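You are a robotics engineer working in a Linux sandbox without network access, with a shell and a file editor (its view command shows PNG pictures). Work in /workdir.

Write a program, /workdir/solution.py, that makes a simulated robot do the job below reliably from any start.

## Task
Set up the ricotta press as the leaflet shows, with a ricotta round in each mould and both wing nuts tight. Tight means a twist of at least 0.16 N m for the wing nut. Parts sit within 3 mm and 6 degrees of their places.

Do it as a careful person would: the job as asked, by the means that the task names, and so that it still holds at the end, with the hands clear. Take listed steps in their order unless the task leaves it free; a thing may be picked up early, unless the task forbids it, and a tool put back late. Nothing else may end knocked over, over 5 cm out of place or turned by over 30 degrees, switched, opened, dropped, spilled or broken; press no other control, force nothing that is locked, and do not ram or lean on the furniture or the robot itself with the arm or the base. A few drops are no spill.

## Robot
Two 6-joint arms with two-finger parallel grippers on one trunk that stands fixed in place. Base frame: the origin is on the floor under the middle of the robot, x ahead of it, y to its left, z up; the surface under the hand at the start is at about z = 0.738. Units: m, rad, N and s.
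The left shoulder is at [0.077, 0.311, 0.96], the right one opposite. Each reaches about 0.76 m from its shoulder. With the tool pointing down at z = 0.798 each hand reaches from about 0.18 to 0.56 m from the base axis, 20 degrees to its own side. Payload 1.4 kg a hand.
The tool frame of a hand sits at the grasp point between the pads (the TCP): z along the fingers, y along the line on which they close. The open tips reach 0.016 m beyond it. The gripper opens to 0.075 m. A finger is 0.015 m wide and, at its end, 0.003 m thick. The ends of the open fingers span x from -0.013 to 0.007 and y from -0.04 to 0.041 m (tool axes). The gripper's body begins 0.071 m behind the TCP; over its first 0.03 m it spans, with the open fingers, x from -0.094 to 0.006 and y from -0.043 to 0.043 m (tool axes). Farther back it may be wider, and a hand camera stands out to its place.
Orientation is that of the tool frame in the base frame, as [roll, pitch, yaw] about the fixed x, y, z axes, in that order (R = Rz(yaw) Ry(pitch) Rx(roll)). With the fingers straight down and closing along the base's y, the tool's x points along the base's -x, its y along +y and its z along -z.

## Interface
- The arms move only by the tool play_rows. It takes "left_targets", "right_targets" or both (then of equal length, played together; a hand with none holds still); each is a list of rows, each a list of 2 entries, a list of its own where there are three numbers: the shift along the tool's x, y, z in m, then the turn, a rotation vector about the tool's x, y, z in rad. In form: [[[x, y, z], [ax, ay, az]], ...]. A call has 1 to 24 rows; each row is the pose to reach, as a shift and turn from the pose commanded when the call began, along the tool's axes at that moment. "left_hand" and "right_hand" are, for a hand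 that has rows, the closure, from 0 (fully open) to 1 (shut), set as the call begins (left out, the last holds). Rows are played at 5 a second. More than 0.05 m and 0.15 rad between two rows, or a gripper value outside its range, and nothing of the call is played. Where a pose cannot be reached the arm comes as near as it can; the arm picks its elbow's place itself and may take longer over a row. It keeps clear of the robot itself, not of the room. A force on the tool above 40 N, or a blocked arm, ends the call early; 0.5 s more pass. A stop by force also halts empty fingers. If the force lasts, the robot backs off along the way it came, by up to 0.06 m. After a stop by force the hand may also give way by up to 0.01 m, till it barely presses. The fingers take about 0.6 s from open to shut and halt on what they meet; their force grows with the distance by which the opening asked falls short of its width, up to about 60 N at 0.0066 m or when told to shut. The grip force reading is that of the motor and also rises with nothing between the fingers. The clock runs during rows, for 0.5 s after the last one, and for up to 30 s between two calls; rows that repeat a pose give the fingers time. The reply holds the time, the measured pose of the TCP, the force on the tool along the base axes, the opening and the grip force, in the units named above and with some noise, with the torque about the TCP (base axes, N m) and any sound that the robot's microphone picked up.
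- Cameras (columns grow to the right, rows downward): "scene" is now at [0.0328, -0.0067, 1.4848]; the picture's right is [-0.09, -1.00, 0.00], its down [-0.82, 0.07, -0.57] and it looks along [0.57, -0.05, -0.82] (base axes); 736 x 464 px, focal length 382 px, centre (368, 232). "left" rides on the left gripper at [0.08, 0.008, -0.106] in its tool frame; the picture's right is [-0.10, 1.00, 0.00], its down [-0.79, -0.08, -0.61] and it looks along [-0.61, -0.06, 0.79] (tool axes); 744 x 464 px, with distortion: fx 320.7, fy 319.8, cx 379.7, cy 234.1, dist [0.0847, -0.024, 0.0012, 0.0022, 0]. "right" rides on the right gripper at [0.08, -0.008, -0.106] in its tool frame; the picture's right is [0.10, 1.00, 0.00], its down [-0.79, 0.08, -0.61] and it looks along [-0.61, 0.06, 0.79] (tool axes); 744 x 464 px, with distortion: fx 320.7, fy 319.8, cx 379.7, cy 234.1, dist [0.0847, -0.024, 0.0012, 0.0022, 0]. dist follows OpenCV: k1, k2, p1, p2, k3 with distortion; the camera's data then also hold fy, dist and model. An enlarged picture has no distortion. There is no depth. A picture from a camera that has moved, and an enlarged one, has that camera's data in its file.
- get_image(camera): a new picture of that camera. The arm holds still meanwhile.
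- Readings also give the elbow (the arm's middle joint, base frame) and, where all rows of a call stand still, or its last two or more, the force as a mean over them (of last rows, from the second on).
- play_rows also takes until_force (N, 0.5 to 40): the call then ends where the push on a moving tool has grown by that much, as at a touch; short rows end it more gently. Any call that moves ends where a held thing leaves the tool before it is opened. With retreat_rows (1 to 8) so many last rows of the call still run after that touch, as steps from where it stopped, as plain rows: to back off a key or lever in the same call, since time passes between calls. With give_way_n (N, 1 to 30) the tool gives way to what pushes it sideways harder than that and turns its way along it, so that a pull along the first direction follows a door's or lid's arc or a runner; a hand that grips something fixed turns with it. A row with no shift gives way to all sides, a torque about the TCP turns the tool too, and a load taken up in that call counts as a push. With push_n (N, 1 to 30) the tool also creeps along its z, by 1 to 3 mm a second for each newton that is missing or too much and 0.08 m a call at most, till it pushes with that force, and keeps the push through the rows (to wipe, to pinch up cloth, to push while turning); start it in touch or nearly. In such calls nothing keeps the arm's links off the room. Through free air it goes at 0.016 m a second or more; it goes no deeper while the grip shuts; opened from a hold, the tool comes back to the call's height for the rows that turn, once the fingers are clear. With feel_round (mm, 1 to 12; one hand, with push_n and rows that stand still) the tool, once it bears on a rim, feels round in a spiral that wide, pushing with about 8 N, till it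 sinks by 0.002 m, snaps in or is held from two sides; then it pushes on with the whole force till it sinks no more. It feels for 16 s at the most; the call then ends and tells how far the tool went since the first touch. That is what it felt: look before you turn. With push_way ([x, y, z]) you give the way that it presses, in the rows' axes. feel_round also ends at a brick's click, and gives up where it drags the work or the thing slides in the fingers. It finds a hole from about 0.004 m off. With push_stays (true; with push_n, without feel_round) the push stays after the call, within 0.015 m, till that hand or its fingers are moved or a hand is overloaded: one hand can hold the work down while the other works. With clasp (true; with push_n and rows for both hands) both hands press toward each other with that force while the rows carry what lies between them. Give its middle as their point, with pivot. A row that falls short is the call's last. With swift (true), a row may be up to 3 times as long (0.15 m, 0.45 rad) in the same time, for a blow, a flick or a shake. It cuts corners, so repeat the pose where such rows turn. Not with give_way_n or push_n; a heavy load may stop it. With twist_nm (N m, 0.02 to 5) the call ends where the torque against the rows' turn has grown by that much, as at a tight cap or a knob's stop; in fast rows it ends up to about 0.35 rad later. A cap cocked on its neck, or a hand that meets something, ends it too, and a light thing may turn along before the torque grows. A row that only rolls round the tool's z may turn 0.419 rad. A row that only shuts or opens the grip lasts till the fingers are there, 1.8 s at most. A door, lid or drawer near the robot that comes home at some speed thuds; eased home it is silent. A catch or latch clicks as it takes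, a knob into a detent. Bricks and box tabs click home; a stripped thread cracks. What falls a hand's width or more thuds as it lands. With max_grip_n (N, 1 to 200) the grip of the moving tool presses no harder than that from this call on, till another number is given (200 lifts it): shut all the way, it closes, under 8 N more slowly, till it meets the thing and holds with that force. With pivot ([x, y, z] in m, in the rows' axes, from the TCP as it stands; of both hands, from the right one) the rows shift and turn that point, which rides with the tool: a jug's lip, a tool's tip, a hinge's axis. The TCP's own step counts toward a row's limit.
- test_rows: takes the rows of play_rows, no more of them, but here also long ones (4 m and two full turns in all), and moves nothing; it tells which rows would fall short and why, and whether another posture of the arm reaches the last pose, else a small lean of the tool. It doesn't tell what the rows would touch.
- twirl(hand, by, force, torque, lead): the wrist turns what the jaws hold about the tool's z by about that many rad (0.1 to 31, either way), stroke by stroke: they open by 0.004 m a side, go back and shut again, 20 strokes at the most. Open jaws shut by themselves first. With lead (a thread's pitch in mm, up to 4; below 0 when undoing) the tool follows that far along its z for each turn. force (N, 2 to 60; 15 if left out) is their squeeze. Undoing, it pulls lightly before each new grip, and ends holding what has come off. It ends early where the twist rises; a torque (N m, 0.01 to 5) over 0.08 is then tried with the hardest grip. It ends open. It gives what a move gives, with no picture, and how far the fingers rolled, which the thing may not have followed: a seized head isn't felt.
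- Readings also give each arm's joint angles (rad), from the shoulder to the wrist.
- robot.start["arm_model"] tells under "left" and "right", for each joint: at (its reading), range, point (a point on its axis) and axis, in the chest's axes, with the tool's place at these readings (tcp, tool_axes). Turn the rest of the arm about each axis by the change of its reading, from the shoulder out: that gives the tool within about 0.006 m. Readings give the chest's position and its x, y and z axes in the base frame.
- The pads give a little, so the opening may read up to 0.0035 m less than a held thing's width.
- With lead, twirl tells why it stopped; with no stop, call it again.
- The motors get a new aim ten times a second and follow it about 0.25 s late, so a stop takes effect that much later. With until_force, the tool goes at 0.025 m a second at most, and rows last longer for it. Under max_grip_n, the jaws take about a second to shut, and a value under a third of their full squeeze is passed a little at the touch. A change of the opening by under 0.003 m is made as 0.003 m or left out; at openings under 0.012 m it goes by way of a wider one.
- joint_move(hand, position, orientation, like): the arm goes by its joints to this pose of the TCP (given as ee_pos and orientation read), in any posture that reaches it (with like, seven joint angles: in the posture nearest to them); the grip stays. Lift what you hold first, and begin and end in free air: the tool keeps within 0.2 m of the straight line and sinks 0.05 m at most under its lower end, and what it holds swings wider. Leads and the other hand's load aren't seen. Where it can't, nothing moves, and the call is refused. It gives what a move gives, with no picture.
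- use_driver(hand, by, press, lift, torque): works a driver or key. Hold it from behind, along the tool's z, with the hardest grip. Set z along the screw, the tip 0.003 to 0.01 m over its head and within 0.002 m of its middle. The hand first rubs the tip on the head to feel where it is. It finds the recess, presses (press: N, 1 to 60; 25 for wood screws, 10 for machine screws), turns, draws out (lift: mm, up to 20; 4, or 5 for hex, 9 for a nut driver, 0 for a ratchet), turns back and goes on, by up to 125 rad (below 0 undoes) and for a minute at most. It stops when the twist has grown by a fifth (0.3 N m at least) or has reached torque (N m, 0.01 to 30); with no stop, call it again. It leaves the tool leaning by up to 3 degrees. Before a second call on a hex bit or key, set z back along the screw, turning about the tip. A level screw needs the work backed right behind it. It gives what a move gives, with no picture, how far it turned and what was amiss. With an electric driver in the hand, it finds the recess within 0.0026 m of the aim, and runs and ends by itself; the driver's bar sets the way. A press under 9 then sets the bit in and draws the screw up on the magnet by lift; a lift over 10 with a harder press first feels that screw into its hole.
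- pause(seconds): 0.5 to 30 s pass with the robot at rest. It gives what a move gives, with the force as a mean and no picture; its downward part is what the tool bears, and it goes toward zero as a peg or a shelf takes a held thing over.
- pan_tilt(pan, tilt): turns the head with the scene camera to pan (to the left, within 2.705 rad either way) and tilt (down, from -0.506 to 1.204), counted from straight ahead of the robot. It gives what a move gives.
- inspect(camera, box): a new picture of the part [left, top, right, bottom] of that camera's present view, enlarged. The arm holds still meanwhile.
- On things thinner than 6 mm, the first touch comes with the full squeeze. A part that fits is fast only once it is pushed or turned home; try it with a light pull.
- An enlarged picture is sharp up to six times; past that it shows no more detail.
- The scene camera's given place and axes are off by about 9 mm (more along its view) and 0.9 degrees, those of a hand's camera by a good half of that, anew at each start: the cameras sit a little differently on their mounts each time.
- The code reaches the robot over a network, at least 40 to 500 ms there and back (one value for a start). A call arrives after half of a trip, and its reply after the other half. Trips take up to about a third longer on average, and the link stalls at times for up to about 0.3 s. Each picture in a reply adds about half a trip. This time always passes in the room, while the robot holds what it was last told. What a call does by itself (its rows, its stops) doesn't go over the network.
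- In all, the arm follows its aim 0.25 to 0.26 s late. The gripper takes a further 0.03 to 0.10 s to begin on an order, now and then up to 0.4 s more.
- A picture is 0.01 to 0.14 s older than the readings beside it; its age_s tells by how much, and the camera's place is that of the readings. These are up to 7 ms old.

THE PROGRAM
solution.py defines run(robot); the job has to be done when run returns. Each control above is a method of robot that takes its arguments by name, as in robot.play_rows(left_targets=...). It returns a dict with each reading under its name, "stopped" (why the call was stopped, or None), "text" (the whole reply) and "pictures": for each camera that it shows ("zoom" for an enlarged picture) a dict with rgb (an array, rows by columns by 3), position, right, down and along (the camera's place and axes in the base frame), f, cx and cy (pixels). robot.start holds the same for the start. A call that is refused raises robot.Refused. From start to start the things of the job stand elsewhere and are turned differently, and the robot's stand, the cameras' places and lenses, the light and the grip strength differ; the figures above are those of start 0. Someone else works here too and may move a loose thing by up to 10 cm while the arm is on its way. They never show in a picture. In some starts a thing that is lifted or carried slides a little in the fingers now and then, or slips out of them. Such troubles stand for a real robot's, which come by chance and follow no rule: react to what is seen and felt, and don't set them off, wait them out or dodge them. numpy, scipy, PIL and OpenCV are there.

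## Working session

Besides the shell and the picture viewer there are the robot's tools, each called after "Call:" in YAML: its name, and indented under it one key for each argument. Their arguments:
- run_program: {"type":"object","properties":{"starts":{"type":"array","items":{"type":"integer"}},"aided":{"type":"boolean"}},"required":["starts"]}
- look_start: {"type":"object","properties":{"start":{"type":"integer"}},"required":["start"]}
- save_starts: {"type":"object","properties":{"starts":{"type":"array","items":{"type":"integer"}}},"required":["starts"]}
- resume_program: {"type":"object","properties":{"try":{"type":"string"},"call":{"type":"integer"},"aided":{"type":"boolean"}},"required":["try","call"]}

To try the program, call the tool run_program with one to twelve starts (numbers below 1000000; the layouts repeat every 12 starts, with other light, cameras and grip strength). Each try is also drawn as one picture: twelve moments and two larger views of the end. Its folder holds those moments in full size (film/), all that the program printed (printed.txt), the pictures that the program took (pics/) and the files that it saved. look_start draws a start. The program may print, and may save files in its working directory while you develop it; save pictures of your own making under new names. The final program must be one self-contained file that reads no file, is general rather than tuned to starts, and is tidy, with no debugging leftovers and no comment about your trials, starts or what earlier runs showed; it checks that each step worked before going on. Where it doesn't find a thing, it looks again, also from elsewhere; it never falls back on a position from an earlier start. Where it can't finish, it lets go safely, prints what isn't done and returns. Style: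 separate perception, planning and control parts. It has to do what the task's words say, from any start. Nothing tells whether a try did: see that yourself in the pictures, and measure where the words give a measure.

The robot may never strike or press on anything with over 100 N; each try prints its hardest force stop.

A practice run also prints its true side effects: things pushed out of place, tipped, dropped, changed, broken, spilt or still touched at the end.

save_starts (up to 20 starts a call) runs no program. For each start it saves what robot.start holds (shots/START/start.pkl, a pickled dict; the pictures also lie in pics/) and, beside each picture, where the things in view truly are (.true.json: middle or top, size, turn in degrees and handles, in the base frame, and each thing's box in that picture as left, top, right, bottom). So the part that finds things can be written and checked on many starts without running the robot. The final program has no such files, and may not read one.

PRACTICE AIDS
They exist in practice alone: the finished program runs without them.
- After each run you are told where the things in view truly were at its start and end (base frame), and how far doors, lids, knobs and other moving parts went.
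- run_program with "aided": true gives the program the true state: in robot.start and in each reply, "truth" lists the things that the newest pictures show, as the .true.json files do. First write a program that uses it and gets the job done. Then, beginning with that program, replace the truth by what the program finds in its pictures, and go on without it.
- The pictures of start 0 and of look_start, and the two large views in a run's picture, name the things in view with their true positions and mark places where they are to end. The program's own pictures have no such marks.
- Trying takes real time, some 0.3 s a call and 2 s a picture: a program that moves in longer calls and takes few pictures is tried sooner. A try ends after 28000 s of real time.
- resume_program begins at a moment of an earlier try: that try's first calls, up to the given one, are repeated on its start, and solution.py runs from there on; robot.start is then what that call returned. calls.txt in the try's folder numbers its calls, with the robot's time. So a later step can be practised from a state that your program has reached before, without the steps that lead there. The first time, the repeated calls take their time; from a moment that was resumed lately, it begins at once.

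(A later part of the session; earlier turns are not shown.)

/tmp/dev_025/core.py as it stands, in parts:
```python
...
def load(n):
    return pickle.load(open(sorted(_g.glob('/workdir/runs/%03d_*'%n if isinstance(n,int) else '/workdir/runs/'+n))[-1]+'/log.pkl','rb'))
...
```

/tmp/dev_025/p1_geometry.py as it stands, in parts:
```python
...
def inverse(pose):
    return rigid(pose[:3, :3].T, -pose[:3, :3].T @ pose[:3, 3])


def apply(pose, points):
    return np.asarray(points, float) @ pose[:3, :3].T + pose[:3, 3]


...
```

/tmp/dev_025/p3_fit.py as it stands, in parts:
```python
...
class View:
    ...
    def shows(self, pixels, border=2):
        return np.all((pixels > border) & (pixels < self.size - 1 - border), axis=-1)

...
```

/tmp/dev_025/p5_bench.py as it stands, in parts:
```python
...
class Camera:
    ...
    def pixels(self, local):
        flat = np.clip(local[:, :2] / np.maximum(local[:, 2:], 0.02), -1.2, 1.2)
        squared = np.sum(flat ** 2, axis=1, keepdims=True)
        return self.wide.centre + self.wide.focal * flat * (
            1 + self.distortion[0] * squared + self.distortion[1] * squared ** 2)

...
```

```bash
cd /workdir && cat dev/p8_skills.py
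```

```text
# ----------------------------------------------------------------------------
# Control: what one arm does with the help of its camera
# ----------------------------------------------------------------------------
GRIP_FORCE = {"mould": 14, "round": 4, "follower": 25, "bar": 45, "spacer": 25, "nut": 40, "rod": 60}
PAD_GIVE = 0.9 * MM
NUT_START = 8.0
SNUG_TWIST, FIRM_TWIST, FULL_TWIST = 0.12, 0.22, 0.3


class Worker:
    """One arm with its camera."""

    def __init__(self, link, side, bench, planner):
        self.bench, self.planner = bench, planner
        self.hand = Hand(link, side)
        self.eye = Eye(self.hand, bench, link.robot.start["pictures"][side])

    # Getting about

    def way_to(self, goal):
        """Waypoints to goal; a hand that is hemmed in first edges up and towards its shoulder."""
        hand = self.hand
        for attempt in range(4):
            way = self.planner.route(hand, goal)
            if way:
                return way
            hand.nudge(0.02 * UP - 0.01 * attempt * level(bearing(hand.side, hand.place)))
        raise Trouble(f"there is no free way for the {hand.side} arm")

    def follow(self, way):
        self.hand.go(way, 0.025 if self.hand.held else 0.032)

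    def travel(self, goal):
        self.follow(self.way_to(goal))
        self.hand.settle(goal, tries=1)

    def approach_press(self, goal):
        """Travel to a pose at the press, with a look at it before the room gets tight and one on arrival."""
        way = self.way_to(goal)
        if len(way) > 1 and apart(self.hand.pose, goal)[0] > 0.08:
            self.follow(way[:-1])
            self.sight_press()
            way = self.way_to(goal)
        self.follow(way)
        self.hand.settle(goal, tries=1)
        self.sight_press()

    def park(self):
        goal = park_pose(self.hand.side)
        if apart(self.hand.pose, goal)[0] > 0.04:
            self.follow(self.way_to(goal))

    def break_off(self):
        """Get clear after trouble, keeping hold of a part that is still in the fingers."""
        hand = self.hand
        hand.relax()
        if hand.held:
            width = hand.shut(GRIP_FORCE[hand.held.kind])
            to_rod = min(self.bench.rod(end).distance(apply(hand.pose, [PAD]))[0] for end in ENDS)
            if width < (0.01 if to_rod < 0.01 else 1.5 * MM):
                hand.held = None
        if hand.held:
            self.withdraw(0.0)
        elif hand.gripping:
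            hand.open_to(hand.opening + 0.025)
        hand.doubt = np.maximum(hand.doubt, [0.012, 2 * DEG])
        self.park()

    # Looking

    def calibrate(self):
        """Look at the open fingers, against one background or another."""
        for turn in (0, 0.5, -0.5):
            if not self.eye.calibrated and not self.hand.held:
                self.hand.open_to(FULL_OPENING)
                self.travel(park_pose(self.hand.side) @ turned(2, turn))
                self.eye.calibrate()

    def sight_press(self):
        """Find where the hand is from the press with all that is on it."""
        assembly = self.bench.assembly()
        if not self.eye.locate(self.eye.view_of(box_around(assembly, 0.01 + 2 * self.hand.doubt[0])), assembly):
            raise Trouble("the press is not where it was")

    def sight(self, part):
        """Find a loose part from where the hand is, among its neighbours."""
        hand, eye, bench = self.hand, self.eye, self.bench
        group = [body for body in [*bench.loose, *bench.assembly()] if norm(body.place - part.place) < 0.14]
        view = eye.view_of(box_around([part], 0.03 + 2 * hand.doubt[0]))
        if not eye.locate(view, group, least=0.25) or not eye.find_again(view, part):
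            raise Trouble(f"the {part.kind} is not where it was")

    def check_grasp(self, spread, also=()):
        """See how the held part lies in the fingers, in a view that also takes in some more points."""
        view = self.eye.view_of(np.vstack([box_around([self.hand.carried()], 3 * spread), *also]))
        if self.eye.weigh_up_grasp(view, spread) < 0.3:
            raise Trouble(f"the {self.hand.held.kind} is not seen in the fingers")
        return view

    def sight_seat(self, end):
        """Look closely at the held part and the seat under it."""
        hand, eye, bench, kind = self.hand, self.eye, self.bench, self.hand.held.kind
        rods = [bench.rod(each) for each in ENDS]
        around = bench.mouth(kind, end) + grid([-1, 1], [-1, 1], [-1, 0]) * (bench.size(WIDTH[kind]) / 2 + 0.012)
        view = self.check_grasp(1.5 * MM, box_around(rods, 0.012) if kind == "bar" else around)
        if not eye.locate(view, bench.assembly()):
            raise Trouble("the press is not where it was")
        if kind in PEEK:
            eye.centre_on(min(rods, key=lambda rod: norm(rod.place - hand.place)))

    def judge(self, part, end):
        """See whether a part sits in its seat, and note it as seated or loose; tells whether it is there at all."""
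        self.bench.seated.pop((part.kind, end), None)
        verdict = self.eye.judge_seat(part)
        if verdict == "seated":
            self.bench.seated[part.kind, end] = part
        elif verdict == "askew":
            self.bench.loose.append(part)
        return verdict != "absent"

    def as_seated(self, kind, end):
        return self.bench.body(kind, raised(self.bench.seat(kind, end), self.bench.size(NUT_START) * (kind == "nut")))

    def review(self, kind, end):
        """Look whether a missing part has ended up in this seat."""
        self.hand.open_to(self.planner.jaw_gap(kind))
        self.approach_press(self.planner.viewing(self.hand, kind, end)[1])
        self.judge(self.as_seated(kind, end), end)

    # Taking

    def close_in(self, goal):
        """Cover the last stretch to a grip without a shake."""
        hand = self.hand
        hand.go([between(hand.pose, goal, 1 - 0.004 / max(apart(hand.pose, goal)[0], 0.004))], 0.008)
        for _ in range(2):
            if apart(hand.pose, goal)[0] > MM:
                hand.go([goal], 0.004)

    def take(self, part, tool):
        """Grip a loose part with the tool at this pose; tells the width between the fingers."""
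        hand, bench, grip = self.hand, self.bench, inverse(part.pose) @ tool
        hand.open_to(self.planner.jaw_gap(part.kind))
        self.travel(backed_off(tool, LOOK_DISTANCE))
        self.sight(part)
        hand.settle(backed_off(part.pose @ grip, GRIP_DEPTH[part.kind] * MM + 0.02))
        self.sight(part)
        self.close_in(part.pose @ grip)
        grasp = inverse(hand.pose) @ part.pose
        width = hand.shut(GRIP_FORCE[part.kind]) + PAD_GIVE
        if abs(width - bench.size(WIDTH[part.kind])) > 1.5 * MM + (0.02 + 2 * bench.scale_doubt) * width:
            raise Trouble(f"the fingers did not close on the {part.kind}")
        bench.loose.remove(part)
        hand.held, hand.grasp = part, shifted(y=-grasp[1, 3]) @ grasp
        return width

    def withdraw(self, least):
        """Raise the held part by so much at least, and clear of a seat that it stands in."""
        hand, bench, part = self.hand, self.bench, self.hand.carried()
        mouths = [bench.mouth(part.kind, end) for end in bench.open_seats(part.kind)]
        rises = [mouth[2] + 0.014 - part.points[:, 2].min() for mouth in mouths
                 if norm((mouth - bench.middle(part))[:2]) < 0.03]
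        hand.go([raised(hand.pose, max([least, *rises]))], 0.008)

    def lift(self):
        self.withdraw(0.03)
        self.check_grasp(2.5 * MM)

    # Putting

    def tool_for(self, place, heading=None):
        """The tool's pose that has the held part upright at place."""
        hand = self.hand
        tool = holding(hand.grasp, place, heading_of(hand.pose) if heading is None else heading)
        if hand.held.kind == "bar":
            tool = swung(tool, place, wrapped(yaw_of(self.bench.press.pose) - yaw_of(tool @ hand.grasp), np.pi))
        return tool

    def put(self, end):
        """Bring the held part into its seat and let go of it."""
        hand, bench, kind = self.hand, self.bench, self.hand.held.kind

        def peek():
            return self.tool_for(self.planner.peek_place(hand, kind, bench.mouth(kind, end), heading), heading)

        heading = self.planner.putting(hand, kind, hand.grasp, end)[1]
        self.approach_press(raised(peek(), 0.008))
        for _ in range(4):
            hand.settle(peek())
            self.sight_seat(end)
            mouth = bench.mouth(kind, end)
            above = self.tool_for(mouth + 0.008 * UP)
            if hand.margin(above) < 0:
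                raise Trouble(f"the {kind} lies too askew in the fingers")
            hand.settle(above, 0.8 * MM, lever=0.15 if kind == "bar" else 0.04)
            if self.lower_into(end, mouth):
                return self.release(end)
            hand.relax()
            self.withdraw(0.0)
            self.check_grasp(2.5 * MM)
        raise Trouble(f"the {kind} does not go into its seat")

    def lower_into(self, end, mouth):
        """Lower the held part, and work it loose where it sticks; tells whether it got home."""
        hand, kind = self.hand, self.hand.held.kind
        home = self.bench.seat(kind, end)[2, 3] + (0.006 if kind == "bar" else 0.004)
        lowest = home - 0.016
        if kind == "round":
            lowest = mouth[2] + 0.003 - (lowest_tip(hand.pose, hand.opening) - hand.carried().place[2])
            home = lowest + 0.004
        elif kind == "nut":
            home = mouth[2] - 0.0035
        heights = [np.inf] * 2
        while True:
            self.sink(mouth, lowest)
            foot = hand.carried().place
            if foot[2] < home or foot[2] > heights[-2] - 0.002:
                return foot[2] < home and norm((foot - mouth)[:2]) < 0.007
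            hand.nudge(max(-0.006 - hand.strain[2], 0) * UP)
            hand.play(spiralled(hand.pose, 0.007 if foot[2] > heights[-1] - 0.002 else 0.005))
            heights.append(foot[2])

    def sink(self, mouth, lowest):
        """Steer the held part down to the mouth, then let it slide on until it bears on something.

        The bar is wagged on its way, since its far end may catch without being felt.
        """
        hand, follows = self.hand, True
        for _ in range(30):
            foot = hand.carried().place[2]
            if foot < lowest + 0.5 * MM or hand.strain[2] < (-0.012 if follows else -0.008):
                break
            step = min(2.5 * MM if abs(foot - mouth[2]) < 0.01 else 0.005, foot - lowest + 0.5 * MM)
            if foot > mouth[2] + MM:
                hand.go([self.tool_for([*mouth[:2], foot - step])], 0.004)
            elif hand.held.kind == "bar" and foot < mouth[2] - MM:
                hand.play(wagged(hand.pose, hand.place - 0.13 * level(heading_of(hand.pose)), min(step, 0.004)))
            else:
                hand.nudge(-step * UP, step=0.003)
            follows = foot - hand.carried().place[2] > 0.4 * step

    def let_go(self):
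        hand, kind = self.hand, self.hand.held.kind
        hand.relax()
        hand.open_to(max(self.planner.jaw_gap(kind), hand.opening + 0.008))
        hand.held = None
        hand.go([backed_off(hand.pose, GRIP_DEPTH[kind] * MM + 0.025)], 0.012)

    def release(self, end):
        """Let go of the held part and see how it sits in its seat."""
        kind = self.hand.held.kind
        part = self.as_seated(kind, end)
        if kind == "nut":
            part.pose = upright(part.place, yaw_of(self.hand.carried().pose))
        self.let_go()
        self.bench.seated[kind, end] = part
        try:
            self.sight_press()
        finally:
            del self.bench.seated[kind, end]
        if not self.judge(part, end):
            raise Trouble(f"the {kind} is not seen in its seat")

    def set_down(self):
        """Lower the held part onto a free spot until it bears there, and let go of it."""
        hand = self.hand
        if hand.held:
            tool = self.planner.setting_down(hand)
            self.travel(raised(tool, 0.03))
            for _ in range(20):
                if hand.strain[2] > -0.009 and hand.place[2] > tool[2, 3] - 0.015:
                    hand.nudge(-0.004 * UP, step=0.003)
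            self.let_go()

    # Screwing

    def screw(self, end):
        """Run a nut down its rod in half turns and tighten it; tells the twist reached."""
        hand, nut = self.hand, self.bench.seated["nut", end]
        tilt, frictions, snug = self.planner.turning(hand, nut)[0], [], False

        def tool():
            return self.planner.wound_up(hand, nut, tilt)

        hand.open_to(FULL_OPENING)
        self.approach_press(raised(tool(), 0.03))
        hand.settle(raised(tool(), 0.004))
        for number in range(24):
            self.sight_nut(end, 30 if number else 90)
            if apart(hand.pose, tool())[1] > 0.5:
                hand.swing(nut.place, self.swing_to(heading_of(tool())), 0.14)
            if apart(hand.pose, tool())[0] > 2 * MM or apart(hand.pose, tool())[1] > 3 * DEG:
                hand.settle(tool())
            if abs(hand.shut(GRIP_FORCE["nut"]) + PAD_GIVE - self.bench.size(WIDTH["nut"])) > 3 * MM:
                raise Trouble("the fingers did not close on the nut")
            start, stroke = heading_of(hand.pose), self.swing_to(bearing(hand.side, nut.place) + STROKE[1])
            twist = self.tighten(nut, stroke, np.median(frictions or [0.08])) if snug else 0
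            if not snug:
                snug = hand.swing(nut.place, stroke, 0.13, sink=1.5 * MM, twist_nm=SNUG_TWIST)
                frictions += [] if snug else [hand.read("moment")[2]]
            elif twist < SNUG_TWIST:
                snug = False
            self.bench.turn_nut(end, 15 * DEG * snug - self.swing_to(start))
            hand.relax()
            hand.open_to(FULL_OPENING)
            if twist >= FIRM_TWIST:
                hand.go([raised(hand.pose, 0.03)], 0.012)
                if nut.place[2] > self.bench.seat("nut", end)[2, 3] + 3 * MM:
                    raise Trouble("the nut jams before it is down")
                return twist
            hand.swing(nut.place, self.swing_to(heading_of(tool())), 0.28, swift=True)
        raise Trouble("the nut does not come tight")

    def swing_to(self, heading):
        """The turn about the vertical from the hand's heading to this one, by the way that the wrist allows."""
        ahead = bearing(self.hand.side, self.hand.place)
        return wrapped(heading - ahead) - wrapped(heading_of(self.hand.pose) - ahead)

    def sight_nut(self, end, degrees):
        """See how the nut's wings stand, within so many degrees of what is expected."""
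        bench, nut = self.bench, self.bench.seated["nut", end]
        view = self.eye.view_of(box_around([nut], 0.02))
        if not self.eye.locate(view, [nut, bench.seated["spacer", end], bench.seated["bar", 0]]):
            raise Trouble("the press is not where it was")
        fit = search([view], [nut], nut.pose, [0.3 * MM, 0.3 * MM, MM, 0.002, 0.002, 0.6 * degrees * DEG],
                     [body for body in bench.assembly() if body is not nut], np.arange(-degrees, degrees + 1, 10) * DEG)
        if fit.score < 0.3:
            raise Trouble("the nut is not to be seen on its rod")
        bench.turn_nut(end, yaw_of(fit.motion))

    def tighten(self, nut, stroke, friction):
        """Turn on in small steps until the twist is full or has been firm for a long way; tells the twist."""
        twists, turn = [0.0], 0.0
        while turn > stroke:
            step = (-1 if max(twists) > 0.16 or turn < -32 * DEG and twists[-1] > SNUG_TWIST else -4) * DEG
            self.hand.swing(nut.place, step, 0.1, hold=3)
            twists.append(self.hand.read("moment")[2] - friction)
            turn += step
            if twists[-1] >= FULL_TWIST or sum(twist >= FIRM_TWIST for twist in twists) >= 40:
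                return max(twists)
        return min(twists[-3:])

    # Hauling

    def haul(self, end, presses):
        """Take the press by a rod and draw it through these poses."""
        hand, bench = self.hand, self.bench
        tools = self.planner.hauling(hand, end, presses)[0]
        hand.open_to(0.055)
        self.travel(backed_off(tools[0], 0.09))
        self.sight_press()
        hand.settle(backed_off(tools[0], 0.06), 3 * MM)
        self.close_in(tools[0])
        if not 0.004 < hand.shut(GRIP_FORCE["rod"]) < 0.011:
            raise Trouble("the fingers did not close on the rod")
        foot = hand.place[2]
        while hand.place[2] < foot + 0.004 and hand.strain[2] < 0.04:
            hand.nudge(0.008 * UP)
        start = hand.pose
        path = [displaced(start, difference(tool, tools[0])) for tool in tools]
        hand.play(poses_along(path, 0.008, 0.05))
        for _ in range(2):
            miss = (path[-1][:3, 3] - hand.place) * [1, 1, 0]
            if norm(miss) > 0.004 and norm(hand.strain[:2]) < 0.04:
                hand.nudge(miss * min(1.0, 0.02 / norm(miss)))
        hand.nudge(-hand.strain[2] * UP)
        hand.relax()
        hand.open_to(0.055)
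        bench.move_press(presses[-1])
        hand.go([backed_off(hand.pose, 0.075)], 0.015)
```

```bash
cd /workdir && cat dev/p9_job.py dev/dbg.py dev/stub.py dev/build.py dev/core.py dev/ed.py; cat /tmp/L
```

```text
# ----------------------------------------------------------------------------
# The job
# ----------------------------------------------------------------------------
ORDER = ("mould", "round", "follower", "bar", "spacer", "nut")
HEAD_POSES = ((0.0, 1.0), (0.3, 0.9), (-0.3, 0.9))
ATTEMPTS = 12


class Job:
    """Puts the parts on the press in the leaflet's order and tightens the nuts."""

    def __init__(self, robot):
        self.link, self.bench = Link(robot), Bench()
        self.planner = Planner(self.bench)
        self.workers = [Worker(self.link, side, self.bench, self.planner) for side in SIDES]
        self.surveyor, self.colours, self.twists = None, {}, {}
        self.tries_with_grasp = 0

    def holder(self):
        return next((worker for worker in self.workers if worker.hand.held), None)

    def missing(self, kind):
        holder = self.holder()
        return self.bench.missing(kind) - (holder is not None and holder.hand.held.kind == kind)

    def clear_for(self, worker):
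        for other in self.workers:
            if other is not worker:
                other.park()

    def survey(self):
        """With the hands out of the way, find the press, the trays and the loose parts afresh."""
        self.clear_for(None)
        for pan, tilt in HEAD_POSES:
            if not self.bench.press:
                self.surveyor = Surveyor(self.link, self.bench, pan, tilt)
            if self.surveyor.survey_press():
                break
        else:
            raise Trouble("the press is not to be seen")
        self.surveyor.survey_trays()
        self.bench.loose, finder = [], self.finder()
        for kind in finder.EDGE_HEIGHT:
            finder.find(kind, self.missing(kind))

    def finder(self):
        middles = [np.array([0.49, y, self.bench.table + TRAY_FLOOR]) for y in (0.36, 0.0, -0.36)]
        return PartFinder(self.bench, self.surveyor.view_of, middles, 0.24, self.colours)

    def hunt(self, kind):
        """Look for missing parts: in their seats, lying about, and from the sides of the press."""
        for end in self.bench.open_seats(kind):
            worth, worker = best_of((self.planner.viewing(each.hand, kind, end)[0], each) for each in self.workers)
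            if self.missing(kind) and worth > FEASIBLE:
                self.clear_for(worker)
                worker.review(kind, end)
        if self.missing(kind):
            self.clear_for(None)
            self.finder().find(kind, self.missing(kind), fallen=True)
        for worker in self.workers:
            if self.missing(kind):
                pose, middles = self.planner.lookout(worker.hand)
                self.clear_for(worker)
                worker.hand.open_to(FULL_OPENING)
                worker.approach_press(pose)
                PartFinder(self.bench, worker.eye.view_of, middles, 0.1, {}).find(kind, self.missing(kind), fallen=True)

    def bring_press_near(self):
        """Draw the press to where both arms reach it."""
        for moves in range(7):
            move = HaulPlanner(self.bench).next_move()
            if move is None:
                break
            worker = max(self.workers, key=lambda each: self.planner.hauling(each.hand, *move)[1])
            self.clear_for(worker)
            worker.haul(*move)
            worker.park()
            if not self.surveyor.survey_press():
                raise Trouble("the press is not to be seen")
        if moves:
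            self.survey()

    def choose(self, kind):
        """The part and the seat to go on with, so that the next part has a good way too; and who grips it how."""
        parts = [body for body in self.bench.loose if body.kind == kind]
        parts = list(filter(self.bench.is_on_press, parts)) or parts
        if not parts:
            raise Trouble(f"no {kind} is to be seen")
        options = {(part, end): best_of((*self.planner.fetching(each.hand, part, end), each) for each in self.workers)
                   for part in parts for end in self.bench.open_seats(kind)}

        def merit(pair):
            worths = [options[other][0] for other in options
                      if other == pair or (other[0] is not pair[0] and other[1] != pair[1])]
            return min(worths) + 0.01 * max(worths), -options[pair][0]

        part, end = max(options, key=merit)
        _, tool, worker = options[part, end]
        if tool is None:
            _, tool, worker = best_of((*self.planner.righting(each.hand, part), each) for each in self.workers)
        if tool is None:
            raise Trouble(f"a {kind} lies where it cannot be gripped")
        return part, end, worker, tool

    def fetch(self, kind):
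        """Pick up a part of this kind; tells the seat that it is meant for."""
        part, end, worker, tool = self.choose(kind)
        self.clear_for(worker)
        width, self.tries_with_grasp = worker.take(part, tool), 0
        if kind == "mould" and self.bench.scale_doubt > 0.01:
            self.rescale(width / (WIDTH[kind] * MM), worker.hand)
        worker.lift()
        return end

    def rescale(self, scale, hand):
        """Take the parts' size from the width of a gripped one."""
        eye, factor = self.surveyor.eye, scale / self.bench.scale
        self.bench.rescale(scale, eye)
        hand.held.shape = self.bench.shapes[hand.held.kind]
        for worker in self.workers:
            worker.hand.offset += (factor - 1) * (hand.place - eye)
            worker.hand.doubt = np.maximum(worker.hand.doubt, [0.005, DEG])

    def install(self, kind):
        """Bring one part into its seat, or else set it down so that it can be gripped better."""
        if not self.holder() and self.missing(kind):
            self.hunt(kind)
        if self.bench.open_seats(kind):
            meant = None if self.holder() else self.fetch(kind)
            worker = self.holder()
            worths = {end: self.planner.putting(worker.hand, kind, worker.hand.grasp, end)[0]
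                      for end in self.bench.open_seats(kind)}
            end = meant if worths.get(meant, -9) > FEASIBLE else max(worths, key=worths.get)
            self.tries_with_grasp += 1
            if worths[end] > FEASIBLE and self.tries_with_grasp <= 2:
                worker.put(end)
            else:
                worker.set_down()
                self.survey()

    def tighten(self, end):
        nut = self.bench.seated["nut", end]
        worker = max(self.workers, key=lambda each: self.planner.turning(each.hand, nut)[1])
        self.clear_for(worker)
        self.twists[end] = worker.screw(end)

    def get_ready(self):
        for worker in self.workers:
            worker.break_off()
        for worker in self.workers:
            worker.calibrate()
        self.survey()
        if self.bench.open_seats("bar") and not self.holder():
            self.bring_press_near()

    def work(self):
        for kind in ORDER:
            for _ in range(8):
                if self.bench.open_seats(kind):
                    self.install(kind)
            if self.bench.open_seats(kind):
                raise Trouble(f"a {kind} will not sit in its seat")
        for end in ENDS:
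            if end not in self.twists:
                self.tighten(end)

    def stand_down(self):
        """Set down what is held and get the hands clear."""
        for worker in self.workers:
            for step in (worker.break_off, worker.set_down, worker.park):
                try:
                    step()
                except Trouble as trouble:
                    print(f"Trouble while standing down: {trouble}.")

    def report(self):
        undone = [f"{len(self.bench.open_seats(kind))} x {kind} not in place"
                  for kind in ORDER if self.bench.open_seats(kind)]
        if len(self.twists) < len(ENDS):
            print("Not done: " + ", ".join([*undone, f"{len(ENDS) - len(self.twists)} x nut not tight."]))
        else:
            print("Done: the press is set up; twists on the nuts {:.2f} and {:.2f} N m.".format(*self.twists.values()))

    def run(self):
        try:
            for _ in range(ATTEMPTS):
                try:
                    self.get_ready()
                    return self.work()
                except Trouble as trouble:
                    print(f"Trouble: {trouble}.")
        finally:
            self.stand_down()
            self.report()
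import core,pickle,sys,os,time,traceback
from core import *
NAME={'cheese mould':'mould','ricotta round':'round','wooden follower':'follower','pressing bar':'bar','rod spacer':'spacer','wing nut':'nut','press base':'press'}
class Rec:
    def __init__(s,robot):
        s._r=robot;s.start=robot.start;s.Refused=robot.Refused;s.log=[('start',{},robot.start)];s.truth=robot.start.get('truth',[]);s.n=0
    def __getattr__(s,n):
        if n.startswith('__'): raise AttributeError(n)
        def f(**kw):
            if s.n>CAP[0]: raise RuntimeError('dev call cap')
            r=getattr(s._r,n)(**kw);s.n+=1;s.log.append((n,kw,{k:v for k,v in r.items() if k!='pictures'}))
            if 'pictures' in r and r['pictures']: s.pic=r['pictures'];s.truth=r.get('truth',[])
            if r.get('stopped'): say('   STOP',n,r['stopped'])
            if 'heard' in r['text'].lower() or 'sound' in r['text'].lower(): say('   SOUND',[l for l in r['text'].splitlines() if 'heard' in l.lower() or 'sound' in l.lower()])
            return r
        return f
    def save(s): pickle.dump(s.log,open('log.pkl','wb'));pickle.dump(FITS,open('fits.pkl','wb'))
CAP=[1300];R=[None];FITS=[]
def say(*a):
    with open('dbg.txt','a') as f: print('%4d'%R[0].n,*a,file=f)
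def mm(x,d=1): return np.round(np.array(x)*1e3,d)
def tw(T): return np.round(to_twist(T)*[1e3,1e3,1e3,57.3,57.3,57.3],1)
def truth(kind=None): return [(NAME.get(t['name']),t['centre'],t['yaw'],t['tilt']) for t in R[0].truth if NAME.get(t['name']) and kind in(None,NAME.get(t['name']))]
def install(robot):
    R[0]=rec=Rec(robot);os.makedirs('fit',exist_ok=True)
    real=core.search;count=[0]
    def search(views,bodies,frame,spread,*a,**k):
        f=real(views,bodies,frame,spread,*a,**k);v=views[0];who=sys._getframe(1).f_code.co_name
        if who=='calibrate': return f
        others=a[0] if a else k.get('others',())
        moved=[b.at(f.motion@b.pose) for b in bodies]
        if not hasattr(v,'im'): v.im=draw(v,[]);v.tag='%04d'%rec.n;v.row=0
        v.im=draw(v,moved,others,im=v.im,col={'locate':(0,0,255),'weigh_up_grasp':(0,255,0)}.get(who,(255,0,0)));v.row+=1
        cv2.putText(v.im,'%s %.2f'%(who,f.score),(5,20+18*v.row),0,.5,(0,255,255),1)
        cv2.imwrite('fit/%s.jpg'%v.tag,v.im)
        P=bodies[0].place
        FITS.append(dict(n=rec.n,who=who,pose=v.pose,screens=v.screens,bodies=[b.at(b.pose) for b in bodies],frame=frame,spread=spread,others=[b.at(b.pose) for b in others],fit=f))
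        say('   fit %-14s %-8s %d sc %.2f n %3d cost %4.1f'%(who,bodies[0].kind,len(bodies),f.score,f.count,f.cost),mm(apply(f.motion,P)-P),tw(f.motion)[3:])
        return f
    core.search=search
    return rec
def state(h,tag=''):
    say(tag,h.side,'p',mm(h.place),'ori',np.round(np.degrees(Rotation.from_matrix((h.pose@FINGERS_DOWN)[:3,:3]).as_euler('xyz')),1),'strain',mm(h.strain[:3]),np.round(h.strain[3:]*57.3,1),'F',h.read('force'),'M',h.read('moment'),'op',mm(h.opening))
Link.__getstate__=lambda s:{'readings':{k:v for k,v in s.readings.items() if k!='pictures'}}
def restore(path,robot,link_of):
    st=pickle.load(open('/workdir/runs/'+path,'rb'));link=link_of(st);link.robot=robot;link.readings.update(robot.start);return st
def guarded(main):
    def run(robot):
        robot=install(robot)
        try: main(robot)
        except Exception: say(traceback.format_exc());print(traceback.format_exc()[-600:])
        finally: robot.save()
    return run
def trace(cls,*names):
    for name in names:
        def wrap(f,name=name):
            def g(s,*a,**k):
                h=getattr(s,'hand',s if isinstance(s,Hand) else None)
                if name in LOUD: say('>>',name,*[x for x in a if isinstance(x,(str,int))])
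                try: r=f(s,*a,**k)
                except Trouble as t:
                    if name in('work','get_ready'): say('TROUBLE',t,[x.name for x in traceback.extract_tb(t.__traceback__) if x.name!='g']);checkpoint(s,'trouble')
                    raise
                if name in AFTER: AFTER[name](s,a,r)
                return r
            return g
        setattr(cls,name,wrap(getattr(cls,name)))
def rel(s,kind,end):
    b=s.bench;P=inverse(b.press.pose)@b.seated[kind,end].pose;return mm(P[:3,3]/b.scale),round(lean_of(P)/DEG,1)
def true_rel():
    T=[t for t in R[0].truth if t['name']=='press base']
    if not T: return ''
    p=T[0];s=p['size'][0]/.24;P=inverse(upright([*p['centre'][:2],p['foot_top_z'][0]],p['yaw']*DEG))
    return [(NAME[t['name']],mm(apply(P,[*t['centre'][:2],t['foot_top_z'][0]])/s,0).tolist(),t['tilt']) for t in R[0].truth if NAME.get(t['name'],'press')!='press' and t['foot_top_z'][0]>p['foot_top_z'][0]+.015]
LOUD={'take','put','haul','install','release','screw','work','hunt','review','set_down','stand_down','approach_press'}
AFTER=dict(
 settle=lambda s,a,r: say('   settle',mm(difference(a[0],s.pose)[:3]),np.round(difference(a[0],s.pose)[3:]/DEG,1)),
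 close_in=lambda s,a,r: say('   close_in',mm(difference(a[0],s.hand.pose)[:3]),'strain',mm(s.hand.strain[:3])),
 take=lambda s,a,r: say('   took',a[0].kind,'width',mm(r),'expected',mm(s.bench.size(WIDTH[a[0].kind])),'true',[mm(t['size'][1]) for t in R[0].truth if NAME.get(t['name'])==a[0].kind][:1],'grasp',tw(s.hand.grasp)),
 sink=lambda s,a,r: say('   sink foot-mouth',mm(s.hand.carried().place-a[0]),'z/s',mm((s.hand.carried().place[2]-s.bench.press.place[2])/s.bench.scale),'strain',mm(s.hand.strain[:3]),'F',s.hand.read('force')),
 choose=lambda s,a,r: say('   choose',r[2].hand.side,mm(r[0].place,0),'lean',round(lean_of(r[0].pose)/DEG),'end',r[1],np.round(np.degrees([heading_of(r[3]),tilt_of(r[3])]))),
 judge_seat=lambda s,a,r: say('   judge',a[0].kind,r,mm((inverse(s.bench.press.pose)@a[0].pose)[:3,3]/s.bench.scale),round(lean_of(a[0].pose)/DEG),'true',[t[1:] for t in true_rel() if t[0]==a[0].kind]),
 survey_press=lambda s,a,r: r and say('   press',mm(s.bench.press.place,0),round(yaw_of(s.bench.press.pose)/DEG),'scale %.3f'%s.bench.scale,truth('press')),
 survey=lambda s,a,r: say('   parts',[b.kind[0]+('' if lean_of(b.pose)<.01 else '%d'%(lean_of(b.pose)/DEG)) for b in s.bench.loose],len(s.bench.trays),len(s.bench.free_spots)),
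 hunt=lambda s,a,r: say('   hunted',a[0],[(mm(b.place,0),round(lean_of(b.pose)/DEG)) for b in s.bench.loose if b.kind==a[0]],truth(a[0])),
 haul=lambda s,a,r: say('   hauled',s.hand.side,mm(a[1][0][:2,3],0),'->',mm(a[1][-1][:2,3],0),round(yaw_of(a[1][-1])/DEG)),
 swing=lambda s,a,r: say('     swing %.0f'%(a[1]/DEG),r,'strain',mm(s.strain[:3]),round(s.strain[5]/DEG,1),'Mz',s.read('moment')[2],'op',mm(s.opening)),
 sight_nut=lambda s,a,r: say('   nut z/s',mm((s.bench.seated['nut',a[0]].place[2]-s.bench.press.place[2])/s.bench.scale),round(yaw_of(s.bench.seated['nut',a[0]].pose)/DEG),[(t[1][2],t[2]) for t in truth('nut')],truth('press')),
 screw=lambda s,a,r: say('   screwed',a[0],round(r,2)),
 install=lambda s,a,r: checkpoint(s,a[0]),
 get_ready=lambda s,a,r: (say('   truth',truth()),checkpoint(s,'ready')),
 calibrate=lambda s,a,r: isinstance(s,Eye) and say('   calibrate',s.calibrated,tw(s.correction)),
)
for cls in (Hand,Worker,Job,Surveyor,Eye): trace(cls,*[n for n in set(AFTER)|LOUD if n in vars(cls)])
def checkpoint(job,name):
    pickle.dump(job,open('ck_%d_%s.pkl'%(R[0].n+getattr(job,'n0',0),name),'wb'))
def resume_job(path,robot):
    job=restore(path,robot,lambda j:j.link);job.n0=int(path.split('ck_')[1].split('_')[0]);return job
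import sys; sys.path.insert(0,'/workdir/dev')
from dbg import *
def run(robot): guarded(main)(robot)
def main(robot):
    job=Job(robot);job.run()
    job.surveyor.view_of(box_around(job.bench.assembly(),.02));say('END',job.twists,true_rel())
import glob
HEAD='''"""Sets up the ricotta press and tightens its wing nuts.

The order is the leaflet's: moulds, ricotta rounds, followers, pressing bar,
spacers, wing nuts.  Perception fits outlines of the parts to the edges in the
pictures; planning picks grasps and free ways; control carries them out by
sight and touch.  Each step is checked, and after trouble the robot gets clear,
looks at the bench afresh and goes on from what it finds.
"""
'''
TAIL='''

def run(robot):
    Job(robot).run()
'''
parts=[open(f).read().strip('\n') for f in sorted(glob.glob('/workdir/dev/p[0-9]_*.py'))]
import sys
open(sys.argv[1] if sys.argv[1:] else '/workdir/solution.py','w').write(HEAD+'\n\n\n'.join(parts)+'\n'+TAIL)
import glob as _g, pickle, sys, os
for _f in sorted(_g.glob('/workdir/dev/p[0-9]_*.py')):
    exec(compile(open(_f).read(),_f,'exec'))
np.set_printoptions(precision=4,suppress=True,linewidth=170)
from sheet import sheet
def load(n):
    return pickle.load(open(sorted(_g.glob('/workdir/runs/%03d_*'%n if isinstance(n,int) else '/workdir/runs/'+n))[-1]+'/log.pkl','rb'))
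def draw(view,bodies,others=(),im=None,col=(0,0,255),k=1,spacing=7):
    if im is None: im=cv2.resize((255*(view.rgb[:,:,::-1]/255.)**0.75).astype(np.uint8),None,fx=k,fy=k,interpolation=cv2.INTER_CUBIC)
    if bodies:
      for p in view.outline(bodies,others,spacing)[1]:
        cv2.circle(im,tuple(np.round(((p+.5)*k-.5)*16).astype(int)),12,col,-1,cv2.LINE_AA,4)
    return im
class F:
    def __init__(s,n): s.p='/workdir/dev/'+n;s.s=open(s.p).read()
    def __enter__(s): return s
    def __exit__(s,e,*a):
        if not e: open(s.p,'w').write(s.s)
    def rep(s,a,b,n=1):
        assert s.s.count(a)>=1 and (n==0 or s.s.count(a)==n),(s.s.count(a),a);s.s=s.s.replace(a,b)
    def cut(s,a,b,new=''):
        i=s.s.index(a);j=s.s.index(b,i+1) if b else len(s.s);s.s=s.s[:i]+new+s.s[j:]
#!/bin/sh
awk -v a=$2 -v b=$3 '$1>=a && $1<=b' /workdir/runs/$1/dbg.txt | sed 's/  */ /g' | awk '!($3=="weigh_up_grasp" && p==$1){print} {p=($3=="weigh_up_grasp")?$1:0}' | cut -c1-${4:-140}
```

```bash
cd /workdir && ls runs | tail -15 && ls runs/025_start145 | head -40 && nproc && cat > /tmp/see.py <<'E'
import sys; sys.path.insert(0,'/workdir/dev')
from dbg import *
import glob
for d in sorted(glob.glob('/workdir/runs/025_*')):
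    if not os.path.isdir(d): continue
    job=pickle.load(open(sorted(glob.glob(d+'/ck_*ready.pkl'))[0],'rb'))
    cam=job.workers[0].eye.camera
    out=[]
    for f in pickle.load(open(d+'/fits.pkl','rb')):
        if f['who']=='locate' and f['bodies'][0].kind=='press':
            P=np.vstack([b.points for b in f['bodies']]);L=apply(inverse(f['pose']),P)
            share=np.mean((L[:,2]>.02)&cam.wide.shows(cam.pixels(L),10))
            if share<0.75 or f['fit'].score<0.36: out.append((f['n'],round(share,2),f['fit'].count,round(f['fit'].score,2)))
    print(d[-3:],out)
E
python3 /tmp/see.py
```

```text
022_start123
023_start124
024_start135
025_start144
025_start145
025_start146
025_start147
025_start148
025_start149
025_start150
025_start151
025_start152
025_start153
025_start154
025_start155
calls.txt
ck_111_trouble.pkl
ck_132_ready.pkl
ck_163_mould.pkl
ck_235_trouble.pkl
ck_256_ready.pkl
ck_282_mould.pkl
ck_323_round.pkl
ck_364_round.pkl
ck_403_follower.pkl
ck_442_follower.pkl
ck_493_bar.pkl
ck_541_spacer.pkl
ck_588_spacer.pkl
ck_625_nut.pkl
ck_663_nut.pkl
ck_94_ready.pkl
dbg.txt
film
film.png
fit
fits.pkl
log.pkl
pics
printed.txt
solution.py
2
144 [(54, np.float64(0.19), 175, 0.69), (128, np.float64(0.03), 50, 0.79), (174, np.float64(0.29), 278, 0.59), (177, np.float64(0.69), 421, 0.52), (179, np.float64(0.7), 541, 0.54), (215, np.float64(0.46), 424, 0.54), (218, np.float64(0.48), 411, 0.52), (220, np.float64(0.48), 516, 0.54), (238, np.float64(0.63), 515, 0.49), (294, np.float64(0.61), 335, 0.55), (297, np.float64(0.56), 442, 0.47), (299, np.float64(0.59), 407, 0.56), (321, np.float64(0.65), 569, 0.5), (437, np.float64(0.07), 115, 0.75), (440, np.float64(0.07), 136, 0.77), (442, np.float64(0.07), 150, 0.71), (466, np.float64(0.25), 348, 0.44), (536, np.float64(0.11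), 198, 0.7), (538, np.float64(0.13), 241, 0.63), (558, np.float64(0.25), 378, 0.56), (752, np.float64(0.4), 506, 0.49), (755, np.float64(0.45), 612, 0.51)]
145 [(111, np.float64(0.02), 24, 0.7), (138, np.float64(0.6), 335, 0.64), (140, np.float64(0.61), 515, 0.55), (162, np.float64(0.53), 423, 0.54), (179, np.float64(0.38), 318, 0.61), (182, np.float64(0.65), 435, 0.61), (184, np.float64(0.69), 597, 0.52), (210, np.float64(0.67), 632, 0.53), (235, np.float64(0.67), 588, 0.11), (258, np.float64(0.5), 448, 0.6), (297, np.float64(0.51), 302, 0.56), (300, np.float64(0.49), 335, 0.55), (303, np.float64(0.51), 507, 0.55), (322, np.float64(0.58), 468, 0.56), (378, np.float64(0.68), 375, 0.59), (381, np.float64(0.62), 434, 0.55), (384, np.float64(0.61), 471, 0.63), (402, np.float64(0.67), 550, 0.53), (459, np.float64(0.63), 333, 0.53), (464, np.float64(0.73), 364, 0.52), (510, np.float64(0.08), 184, 0.74), (513, np.float64(0.05), 112, 0.72), (515, np.float64(0.05), 131, 0.67), (540, np.float64(0.13), 286, 0.64), (604, np.float64(0.13), 319, 0.63), (607, np.float64(0.08), 195, 0.64), (609, np.float64(0.09), 241, 0.57), (624, np.float64(0.14), 327, 0.53), (828, np.float64(0.56), 668, 0.51), (831, np.float64(0.56), 709, 0.54)]
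146 [(57, np.float64(0.21), 215, 0.61), (110, np.float64(0.42), 234, 0.63), (113, np.float64(0.54), 318, 0.61), (115, np.float64(0.57), 515, 0.54), (136, np.float64(0.51), 413, 0.57), (176, np.float64(0.02), 39, 0.56), (179, np.float64(0.51), 344, 0.61), (182, np.float64(0.6), 576, 0.54), (200, np.float64(0.69), 639, 0.6), (217, np.float64(0.41), 261, 0.6), (220, np.float64(0.46), 352, 0.57), (224, np.float64(0.45), 490, 0.55), (245, np.float64(0.57), 473, 0.55), (303, np.float64(0.69), 414, 0.56), (306, np.float64(0.51), 395, 0.56), (309, np.float64(0.54), 372, 0.64), (327, np.float64(0.61), 605, 0.55), (434, np.float64(0.04), 97, 0.69), (437, np.float64(0.05), 116, 0.72), (439, np.float64(0.05), 149, 0.71), (466, np.float64(0.15), 318, 0.59), (531, np.float64(0.01), 39, 0.46), (534, np.float64(0.09), 225, 0.61), (536, np.float64(0.09), 240, 0.54), (554, np.float64(0.14), 329, 0.53), (760, np.float64(0.34), 437, 0.51), (763, np.float64(0.36), 503, 0.51)]
147 [(125, np.float64(0.14), 104, 0.65), (128, np.float64(0.47), 243, 0.65), (130, np.float64(0.47), 397, 0.6), (145, np.float64(0.56), 438, 0.58), (161, np.float64(0.54), 308, 0.64), (164, np.float64(0.51), 391, 0.65), (166, np.float64(0.52), 520, 0.64), (189, np.float64(0.57), 475, 0.61), (246, np.float64(0.62), 324, 0.66), (249, np.float64(0.53), 407, 0.65), (251, np.float64(0.52), 458, 0.67), (270, np.float64(0.58), 545, 0.55), (378, np.float64(0.02), 58, 0.58), (381, np.float64(0.04), 108, 0.62), (383, np.float64(0.04), 135, 0.59), (407, np.float64(0.11), 271, 0.56), (468, np.float64(0.11), 244, 0.56), (471, np.float64(0.08), 185, 0.49), (473, np.float64(0.08), 229, 0.44), (494, np.float64(0.13), 327, 0.43), (699, np.float64(0.37), 461, 0.55), (702, np.float64(0.39), 562, 0.57), (964, np.float64(0.39), 446, 0.5), (967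, np.float64(0.38), 521, 0.51), (1235, np.float64(0.41), 494, 0.52), (1238, np.float64(0.39), 524, 0.52)]
148 [(76, np.float64(0.09), 86, 0.64), (100, np.float64(0.22), 207, 0.57), (210, np.float64(0.27), 242, 0.52), (213, np.float64(0.53), 311, 0.54), (215, np.float64(0.52), 450, 0.53), (231, np.float64(0.57), 483, 0.49), (272, np.float64(0.68), 398, 0.51), (275, np.float64(0.61), 420, 0.5), (279, np.float64(0.63), 573, 0.47), (300, np.float64(0.67), 497, 0.52), (452, np.float64(0.75), 474, 0.53), (503, np.float64(0.04), 86, 0.66), (506, np.float64(0.05), 115, 0.71), (508, np.float64(0.05), 142, 0.63), (531, np.float64(0.14), 283, 0.63), (617, np.float64(0.16), 281, 0.64), (620, np.float64(0.09), 181, 0.6), (622, np.float64(0.09), 243, 0.56), (639, np.float64(0.15), 333, 0.59), (828, np.float64(0.49), 640, 0.44), (831, np.float64(0.48), 648, 0.43)]
149 [(55, np.float64(0.43), 395, 0.5), (161, np.float64(0.02), 19, 0.55), (188, np.float64(0.68), 373, 0.65), (190, np.float64(0.67), 582, 0.59), (208, np.float64(0.61), 459, 0.59), (225, np.float64(0.05), 41, 0.66), (228, np.float64(0.58), 394, 0.62), (231, np.float64(0.64), 607, 0.54), (256, np.float64(0.68), 543, 0.55), (273, np.float64(0.45), 359, 0.63), (276, np.float64(0.43), 378, 0.61), (278, np.float64(0.45), 513, 0.61), (296, np.float64(0.6), 525, 0.52), (359, np.float64(0.48), 399, 0.57), (361, np.float64(0.5), 421, 0.56), (377, np.float64(0.66), 645, 0.55), (494, np.float64(0.05), 98, 0.75), (497, np.float64(0.05), 129, 0.75), (499, np.float64(0.05), 148, 0.74), (524, np.float64(0.17), 288, 0.53), (593, np.float64(0.09), 189, 0.66), (595, np.float64(0.09), 227, 0.61), (620, np.float64(0.16), 318, 0.55), (801, np.float64(0.37), 453, 0.49), (804, np.float64(0.37), 451, 0.5)]
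150 [(134, np.float64(0.02), 26, 0.64), (137, np.float64(0.72), 403, 0.69), (140, np.float64(0.7), 542, 0.61), (178, np.float64(0.02), 0, 0.0), (201, np.float64(0.02), 0, 0.0), (269, np.float64(0.02), 0, 0.0), (292, np.float64(0.02), 0, 0.0), (354, np.float64(0.31), 248, 0.59), (357, np.float64(0.51), 307, 0.59), (359, np.float64(0.5), 460, 0.51), (376, np.float64(0.56), 481, 0.57), (394, np.float64(0.45), 364, 0.63), (397, np.float64(0.43), 349, 0.61), (399, np.float64(0.43), 495, 0.57), (422, np.float64(0.52), 459, 0.61), (438, np.float64(0.46), 380, 0.6), (484, np.float64(0.49), 394, 0.6), (486, np.float64(0.52), 391, 0.6), (500, np.float64(0.59), 621, 0.57), (516, np.float64(0.37), 384, 0.61), (611, np.float64(0.04), 81, 0.62), (614, np.float64(0.05), 129, 0.68), (616, np.float64(0.05), 148, 0.67), (641, np.float64(0.15), 284, 0.59), (705, np.float64(0.34), 344, 0.61), (708, np.float64(0.13), 213, 0.63), (710, np.float64(0.13), 241, 0.62), (730, np.float64(0.2), 367, 0.43), (959, np.float64(0.52), 622, 0.55), (962, np.float64(0.52), 668, 0.52)]
151 [(34, np.float64(0.16), 120, 0.67), (87, np.float64(0.14), 119, 0.46), (138, np.float64(0.75), 363, 0.58), (178, np.float64(0.02), 0, 0.0), (201, np.float64(0.02), 0, 0.0), (263, np.float64(0.36), 235, 0.6), (266, np.float64(0.49), 277, 0.61), (268, np.float64(0.49), 427, 0.52), (286, np.float64(0.56), 481, 0.6), (303, np.float64(0.37), 218, 0.61), (306, np.float64(0.41), 329, 0.61), (309, np.float64(0.46), 510, 0.57), (330, np.float64(0.59), 511, 0.62), (395, np.float64(0.44), 278, 0.6), (398, np.float64(0.46), 373, 0.61), (418, np.float64(0.57), 581, 0.55), (434, np.float64(0.44), 427, 0.64), (538, np.float64(0.07), 107, 0.62), (541, np.float64(0.14), 192, 0.61), (543, np.float64(0.13), 156, 0.63), (574, np.float64(0.28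), 370, 0.61), (645, np.float64(0.18), 245, 0.51), (647, np.float64(0.17), 242, 0.49), (664, np.float64(0.28), 386, 0.36), (735, np.float64(0.01), 60, 0.37), (738, np.float64(0.15), 313, 0.55), (740, np.float64(0.17), 247, 0.51), (757, np.float64(0.26), 390, 0.37), (776, np.float64(0.08), 117, 0.52), (830, np.float64(0.08), 117, 0.49), (884, np.float64(0.08), 113, 0.47), (939, np.float64(0.08), 113, 0.48), (993, np.float64(0.08), 110, 0.5), (1047, np.float64(0.08), 106, 0.48), (1101, np.float64(0.08), 108, 0.5)]
152 [(107, np.float64(0.0), 0, 0.0), (134, np.float64(0.61), 314, 0.64), (137, np.float64(0.58), 522, 0.53), (157, np.float64(0.52), 426, 0.52), (177, np.float64(0.46), 284, 0.55), (180, np.float64(0.65), 395, 0.62), (185, np.float64(0.69), 584, 0.52), (216, np.float64(0.66), 601, 0.55), (237, np.float64(0.68), 583, 0.54), (272, np.float64(0.65), 628, 0.53), (311, np.float64(0.56), 310, 0.45), (352, np.float64(0.4), 278, 0.59), (355, np.float64(0.39), 324, 0.56), (357, np.float64(0.38), 411, 0.55), (377, np.float64(0.52), 449, 0.57), (394, np.float64(0.4), 279, 0.58), (437, np.float64(0.51), 403, 0.58), (439, np.float64(0.52), 379, 0.62), (459, np.float64(0.59), 593, 0.53), (570, np.float64(0.04), 86, 0.68), (573, np.float64(0.05), 125, 0.74), (575, np.float64(0.05), 160, 0.68), (599, np.float64(0.14), 278, 0.65), (664, np.float64(0.73), 817, 0.51), (667, np.float64(0.08), 184, 0.67), (669, np.float64(0.09), 260, 0.64), (687, np.float64(0.14), 334, 0.55), (890, np.float64(0.32), 445, 0.53), (893, np.float64(0.32), 451, 0.6)]
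153 [(112, np.float64(0.42), 373, 0.65), (115, np.float64(0.73), 440, 0.64), (117, np.float64(0.73), 568, 0.58), (156, np.float64(0.02), 0, 0.0), (180, np.float64(0.02), 0, 0.0), (246, np.float64(0.47), 310, 0.57), (249, np.float64(0.6), 324, 0.58), (254, np.float64(0.67), 525, 0.52), (273, np.float64(0.6), 481, 0.58), (289, np.float64(0.47), 267, 0.63), (292, np.float64(0.53), 387, 0.58), (297, np.float64(0.53), 539, 0.54), (318, np.float64(0.58), 464, 0.55), (384, np.float64(0.54), 397, 0.56), (387, np.float64(0.52), 404, 0.62), (408, np.float64(0.59), 595, 0.48), (424, np.float64(0.49), 455, 0.54), (522, np.float64(0.04), 74, 0.65), (525, np.float64(0.07), 138, 0.74), (527, np.float64(0.06), 147, 0.7), (553, np.float64(0.24), 409, 0.41), (620, np.float64(0.31), 318, 0.58), (623, np.float64(0.09), 200, 0.59), (626, np.float64(0.1), 236, 0.55), (645, np.float64(0.2), 393, 0.49), (849, np.float64(0.63), 727, 0.56), (852, np.float64(0.62), 769, 0.54)]
154 [(246, np.float64(0.62), 300, 0.52), (249, np.float64(0.52), 387, 0.5), (251, np.float64(0.53), 519, 0.5), (274, np.float64(0.63), 465, 0.48), (355, np.float64(0.55), 385, 0.5), (357, np.float64(0.58), 443, 0.57), (381, np.float64(0.57), 449, 0.56), (404, np.float64(0.65), 559, 0.49), (518, np.float64(0.04), 74, 0.6), (521, np.float64(0.05), 127, 0.69), (523, np.float64(0.05), 143, 0.64), (548, np.float64(0.19), 339, 0.54), (615, np.float64(0.09), 190, 0.65), (617, np.float64(0.09), 240, 0.61), (635, np.float64(0.16), 325, 0.5)]
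155 [(35, np.float64(0.05), 163, 0.6), (57, np.float64(0.61), 561, 0.65), (103, np.float64(0.32), 290, 0.63), (218, np.float64(0.25), 150, 0.6), (221, np.float64(0.5), 265, 0.62), (223, np.float64(0.48), 423, 0.58), (246, np.float64(0.55), 456, 0.57), (266, np.float64(0.02), 0, 0.0), (289, np.float64(0.02), 73, 0.28), (353, np.float64(0.2), 159, 0.59), (356, np.float64(0.52), 330, 0.57), (358, np.float64(0.5), 486, 0.53), (374, np.float64(0.58), 503, 0.59), (392, np.float64(0.3), 188, 0.61), (395, np.float64(0.38), 260, 0.58), (398, np.float64(0.38), 366, 0.59), (425, np.float64(0.52), 471, 0.56), (486, np.float64(0.42), 273, 0.61), (491, np.float64(0.4), 344, 0.61), (517, np.float64(0.49), 524, 0.56), (533, np.float64(0.46), 433, 0.53), (739, np.float64(0.06), 94, 0.69), (742, np.float64(0.08), 132, 0.73), (744, np.float64(0.1), 156, 0.69), (769, np.float64(0.26), 334, 0.64), (833, np.float64(0.45), 440, 0.57), (836, np.float64(0.2), 266, 0.56), (838, np.float64(0.2), 238, 0.56), (855, np.float64(0.27), 380, 0.57), (1036, np.float64(0.37), 464, 0.52), (1039, np.float64(0.31), 442, 0.52)]
```

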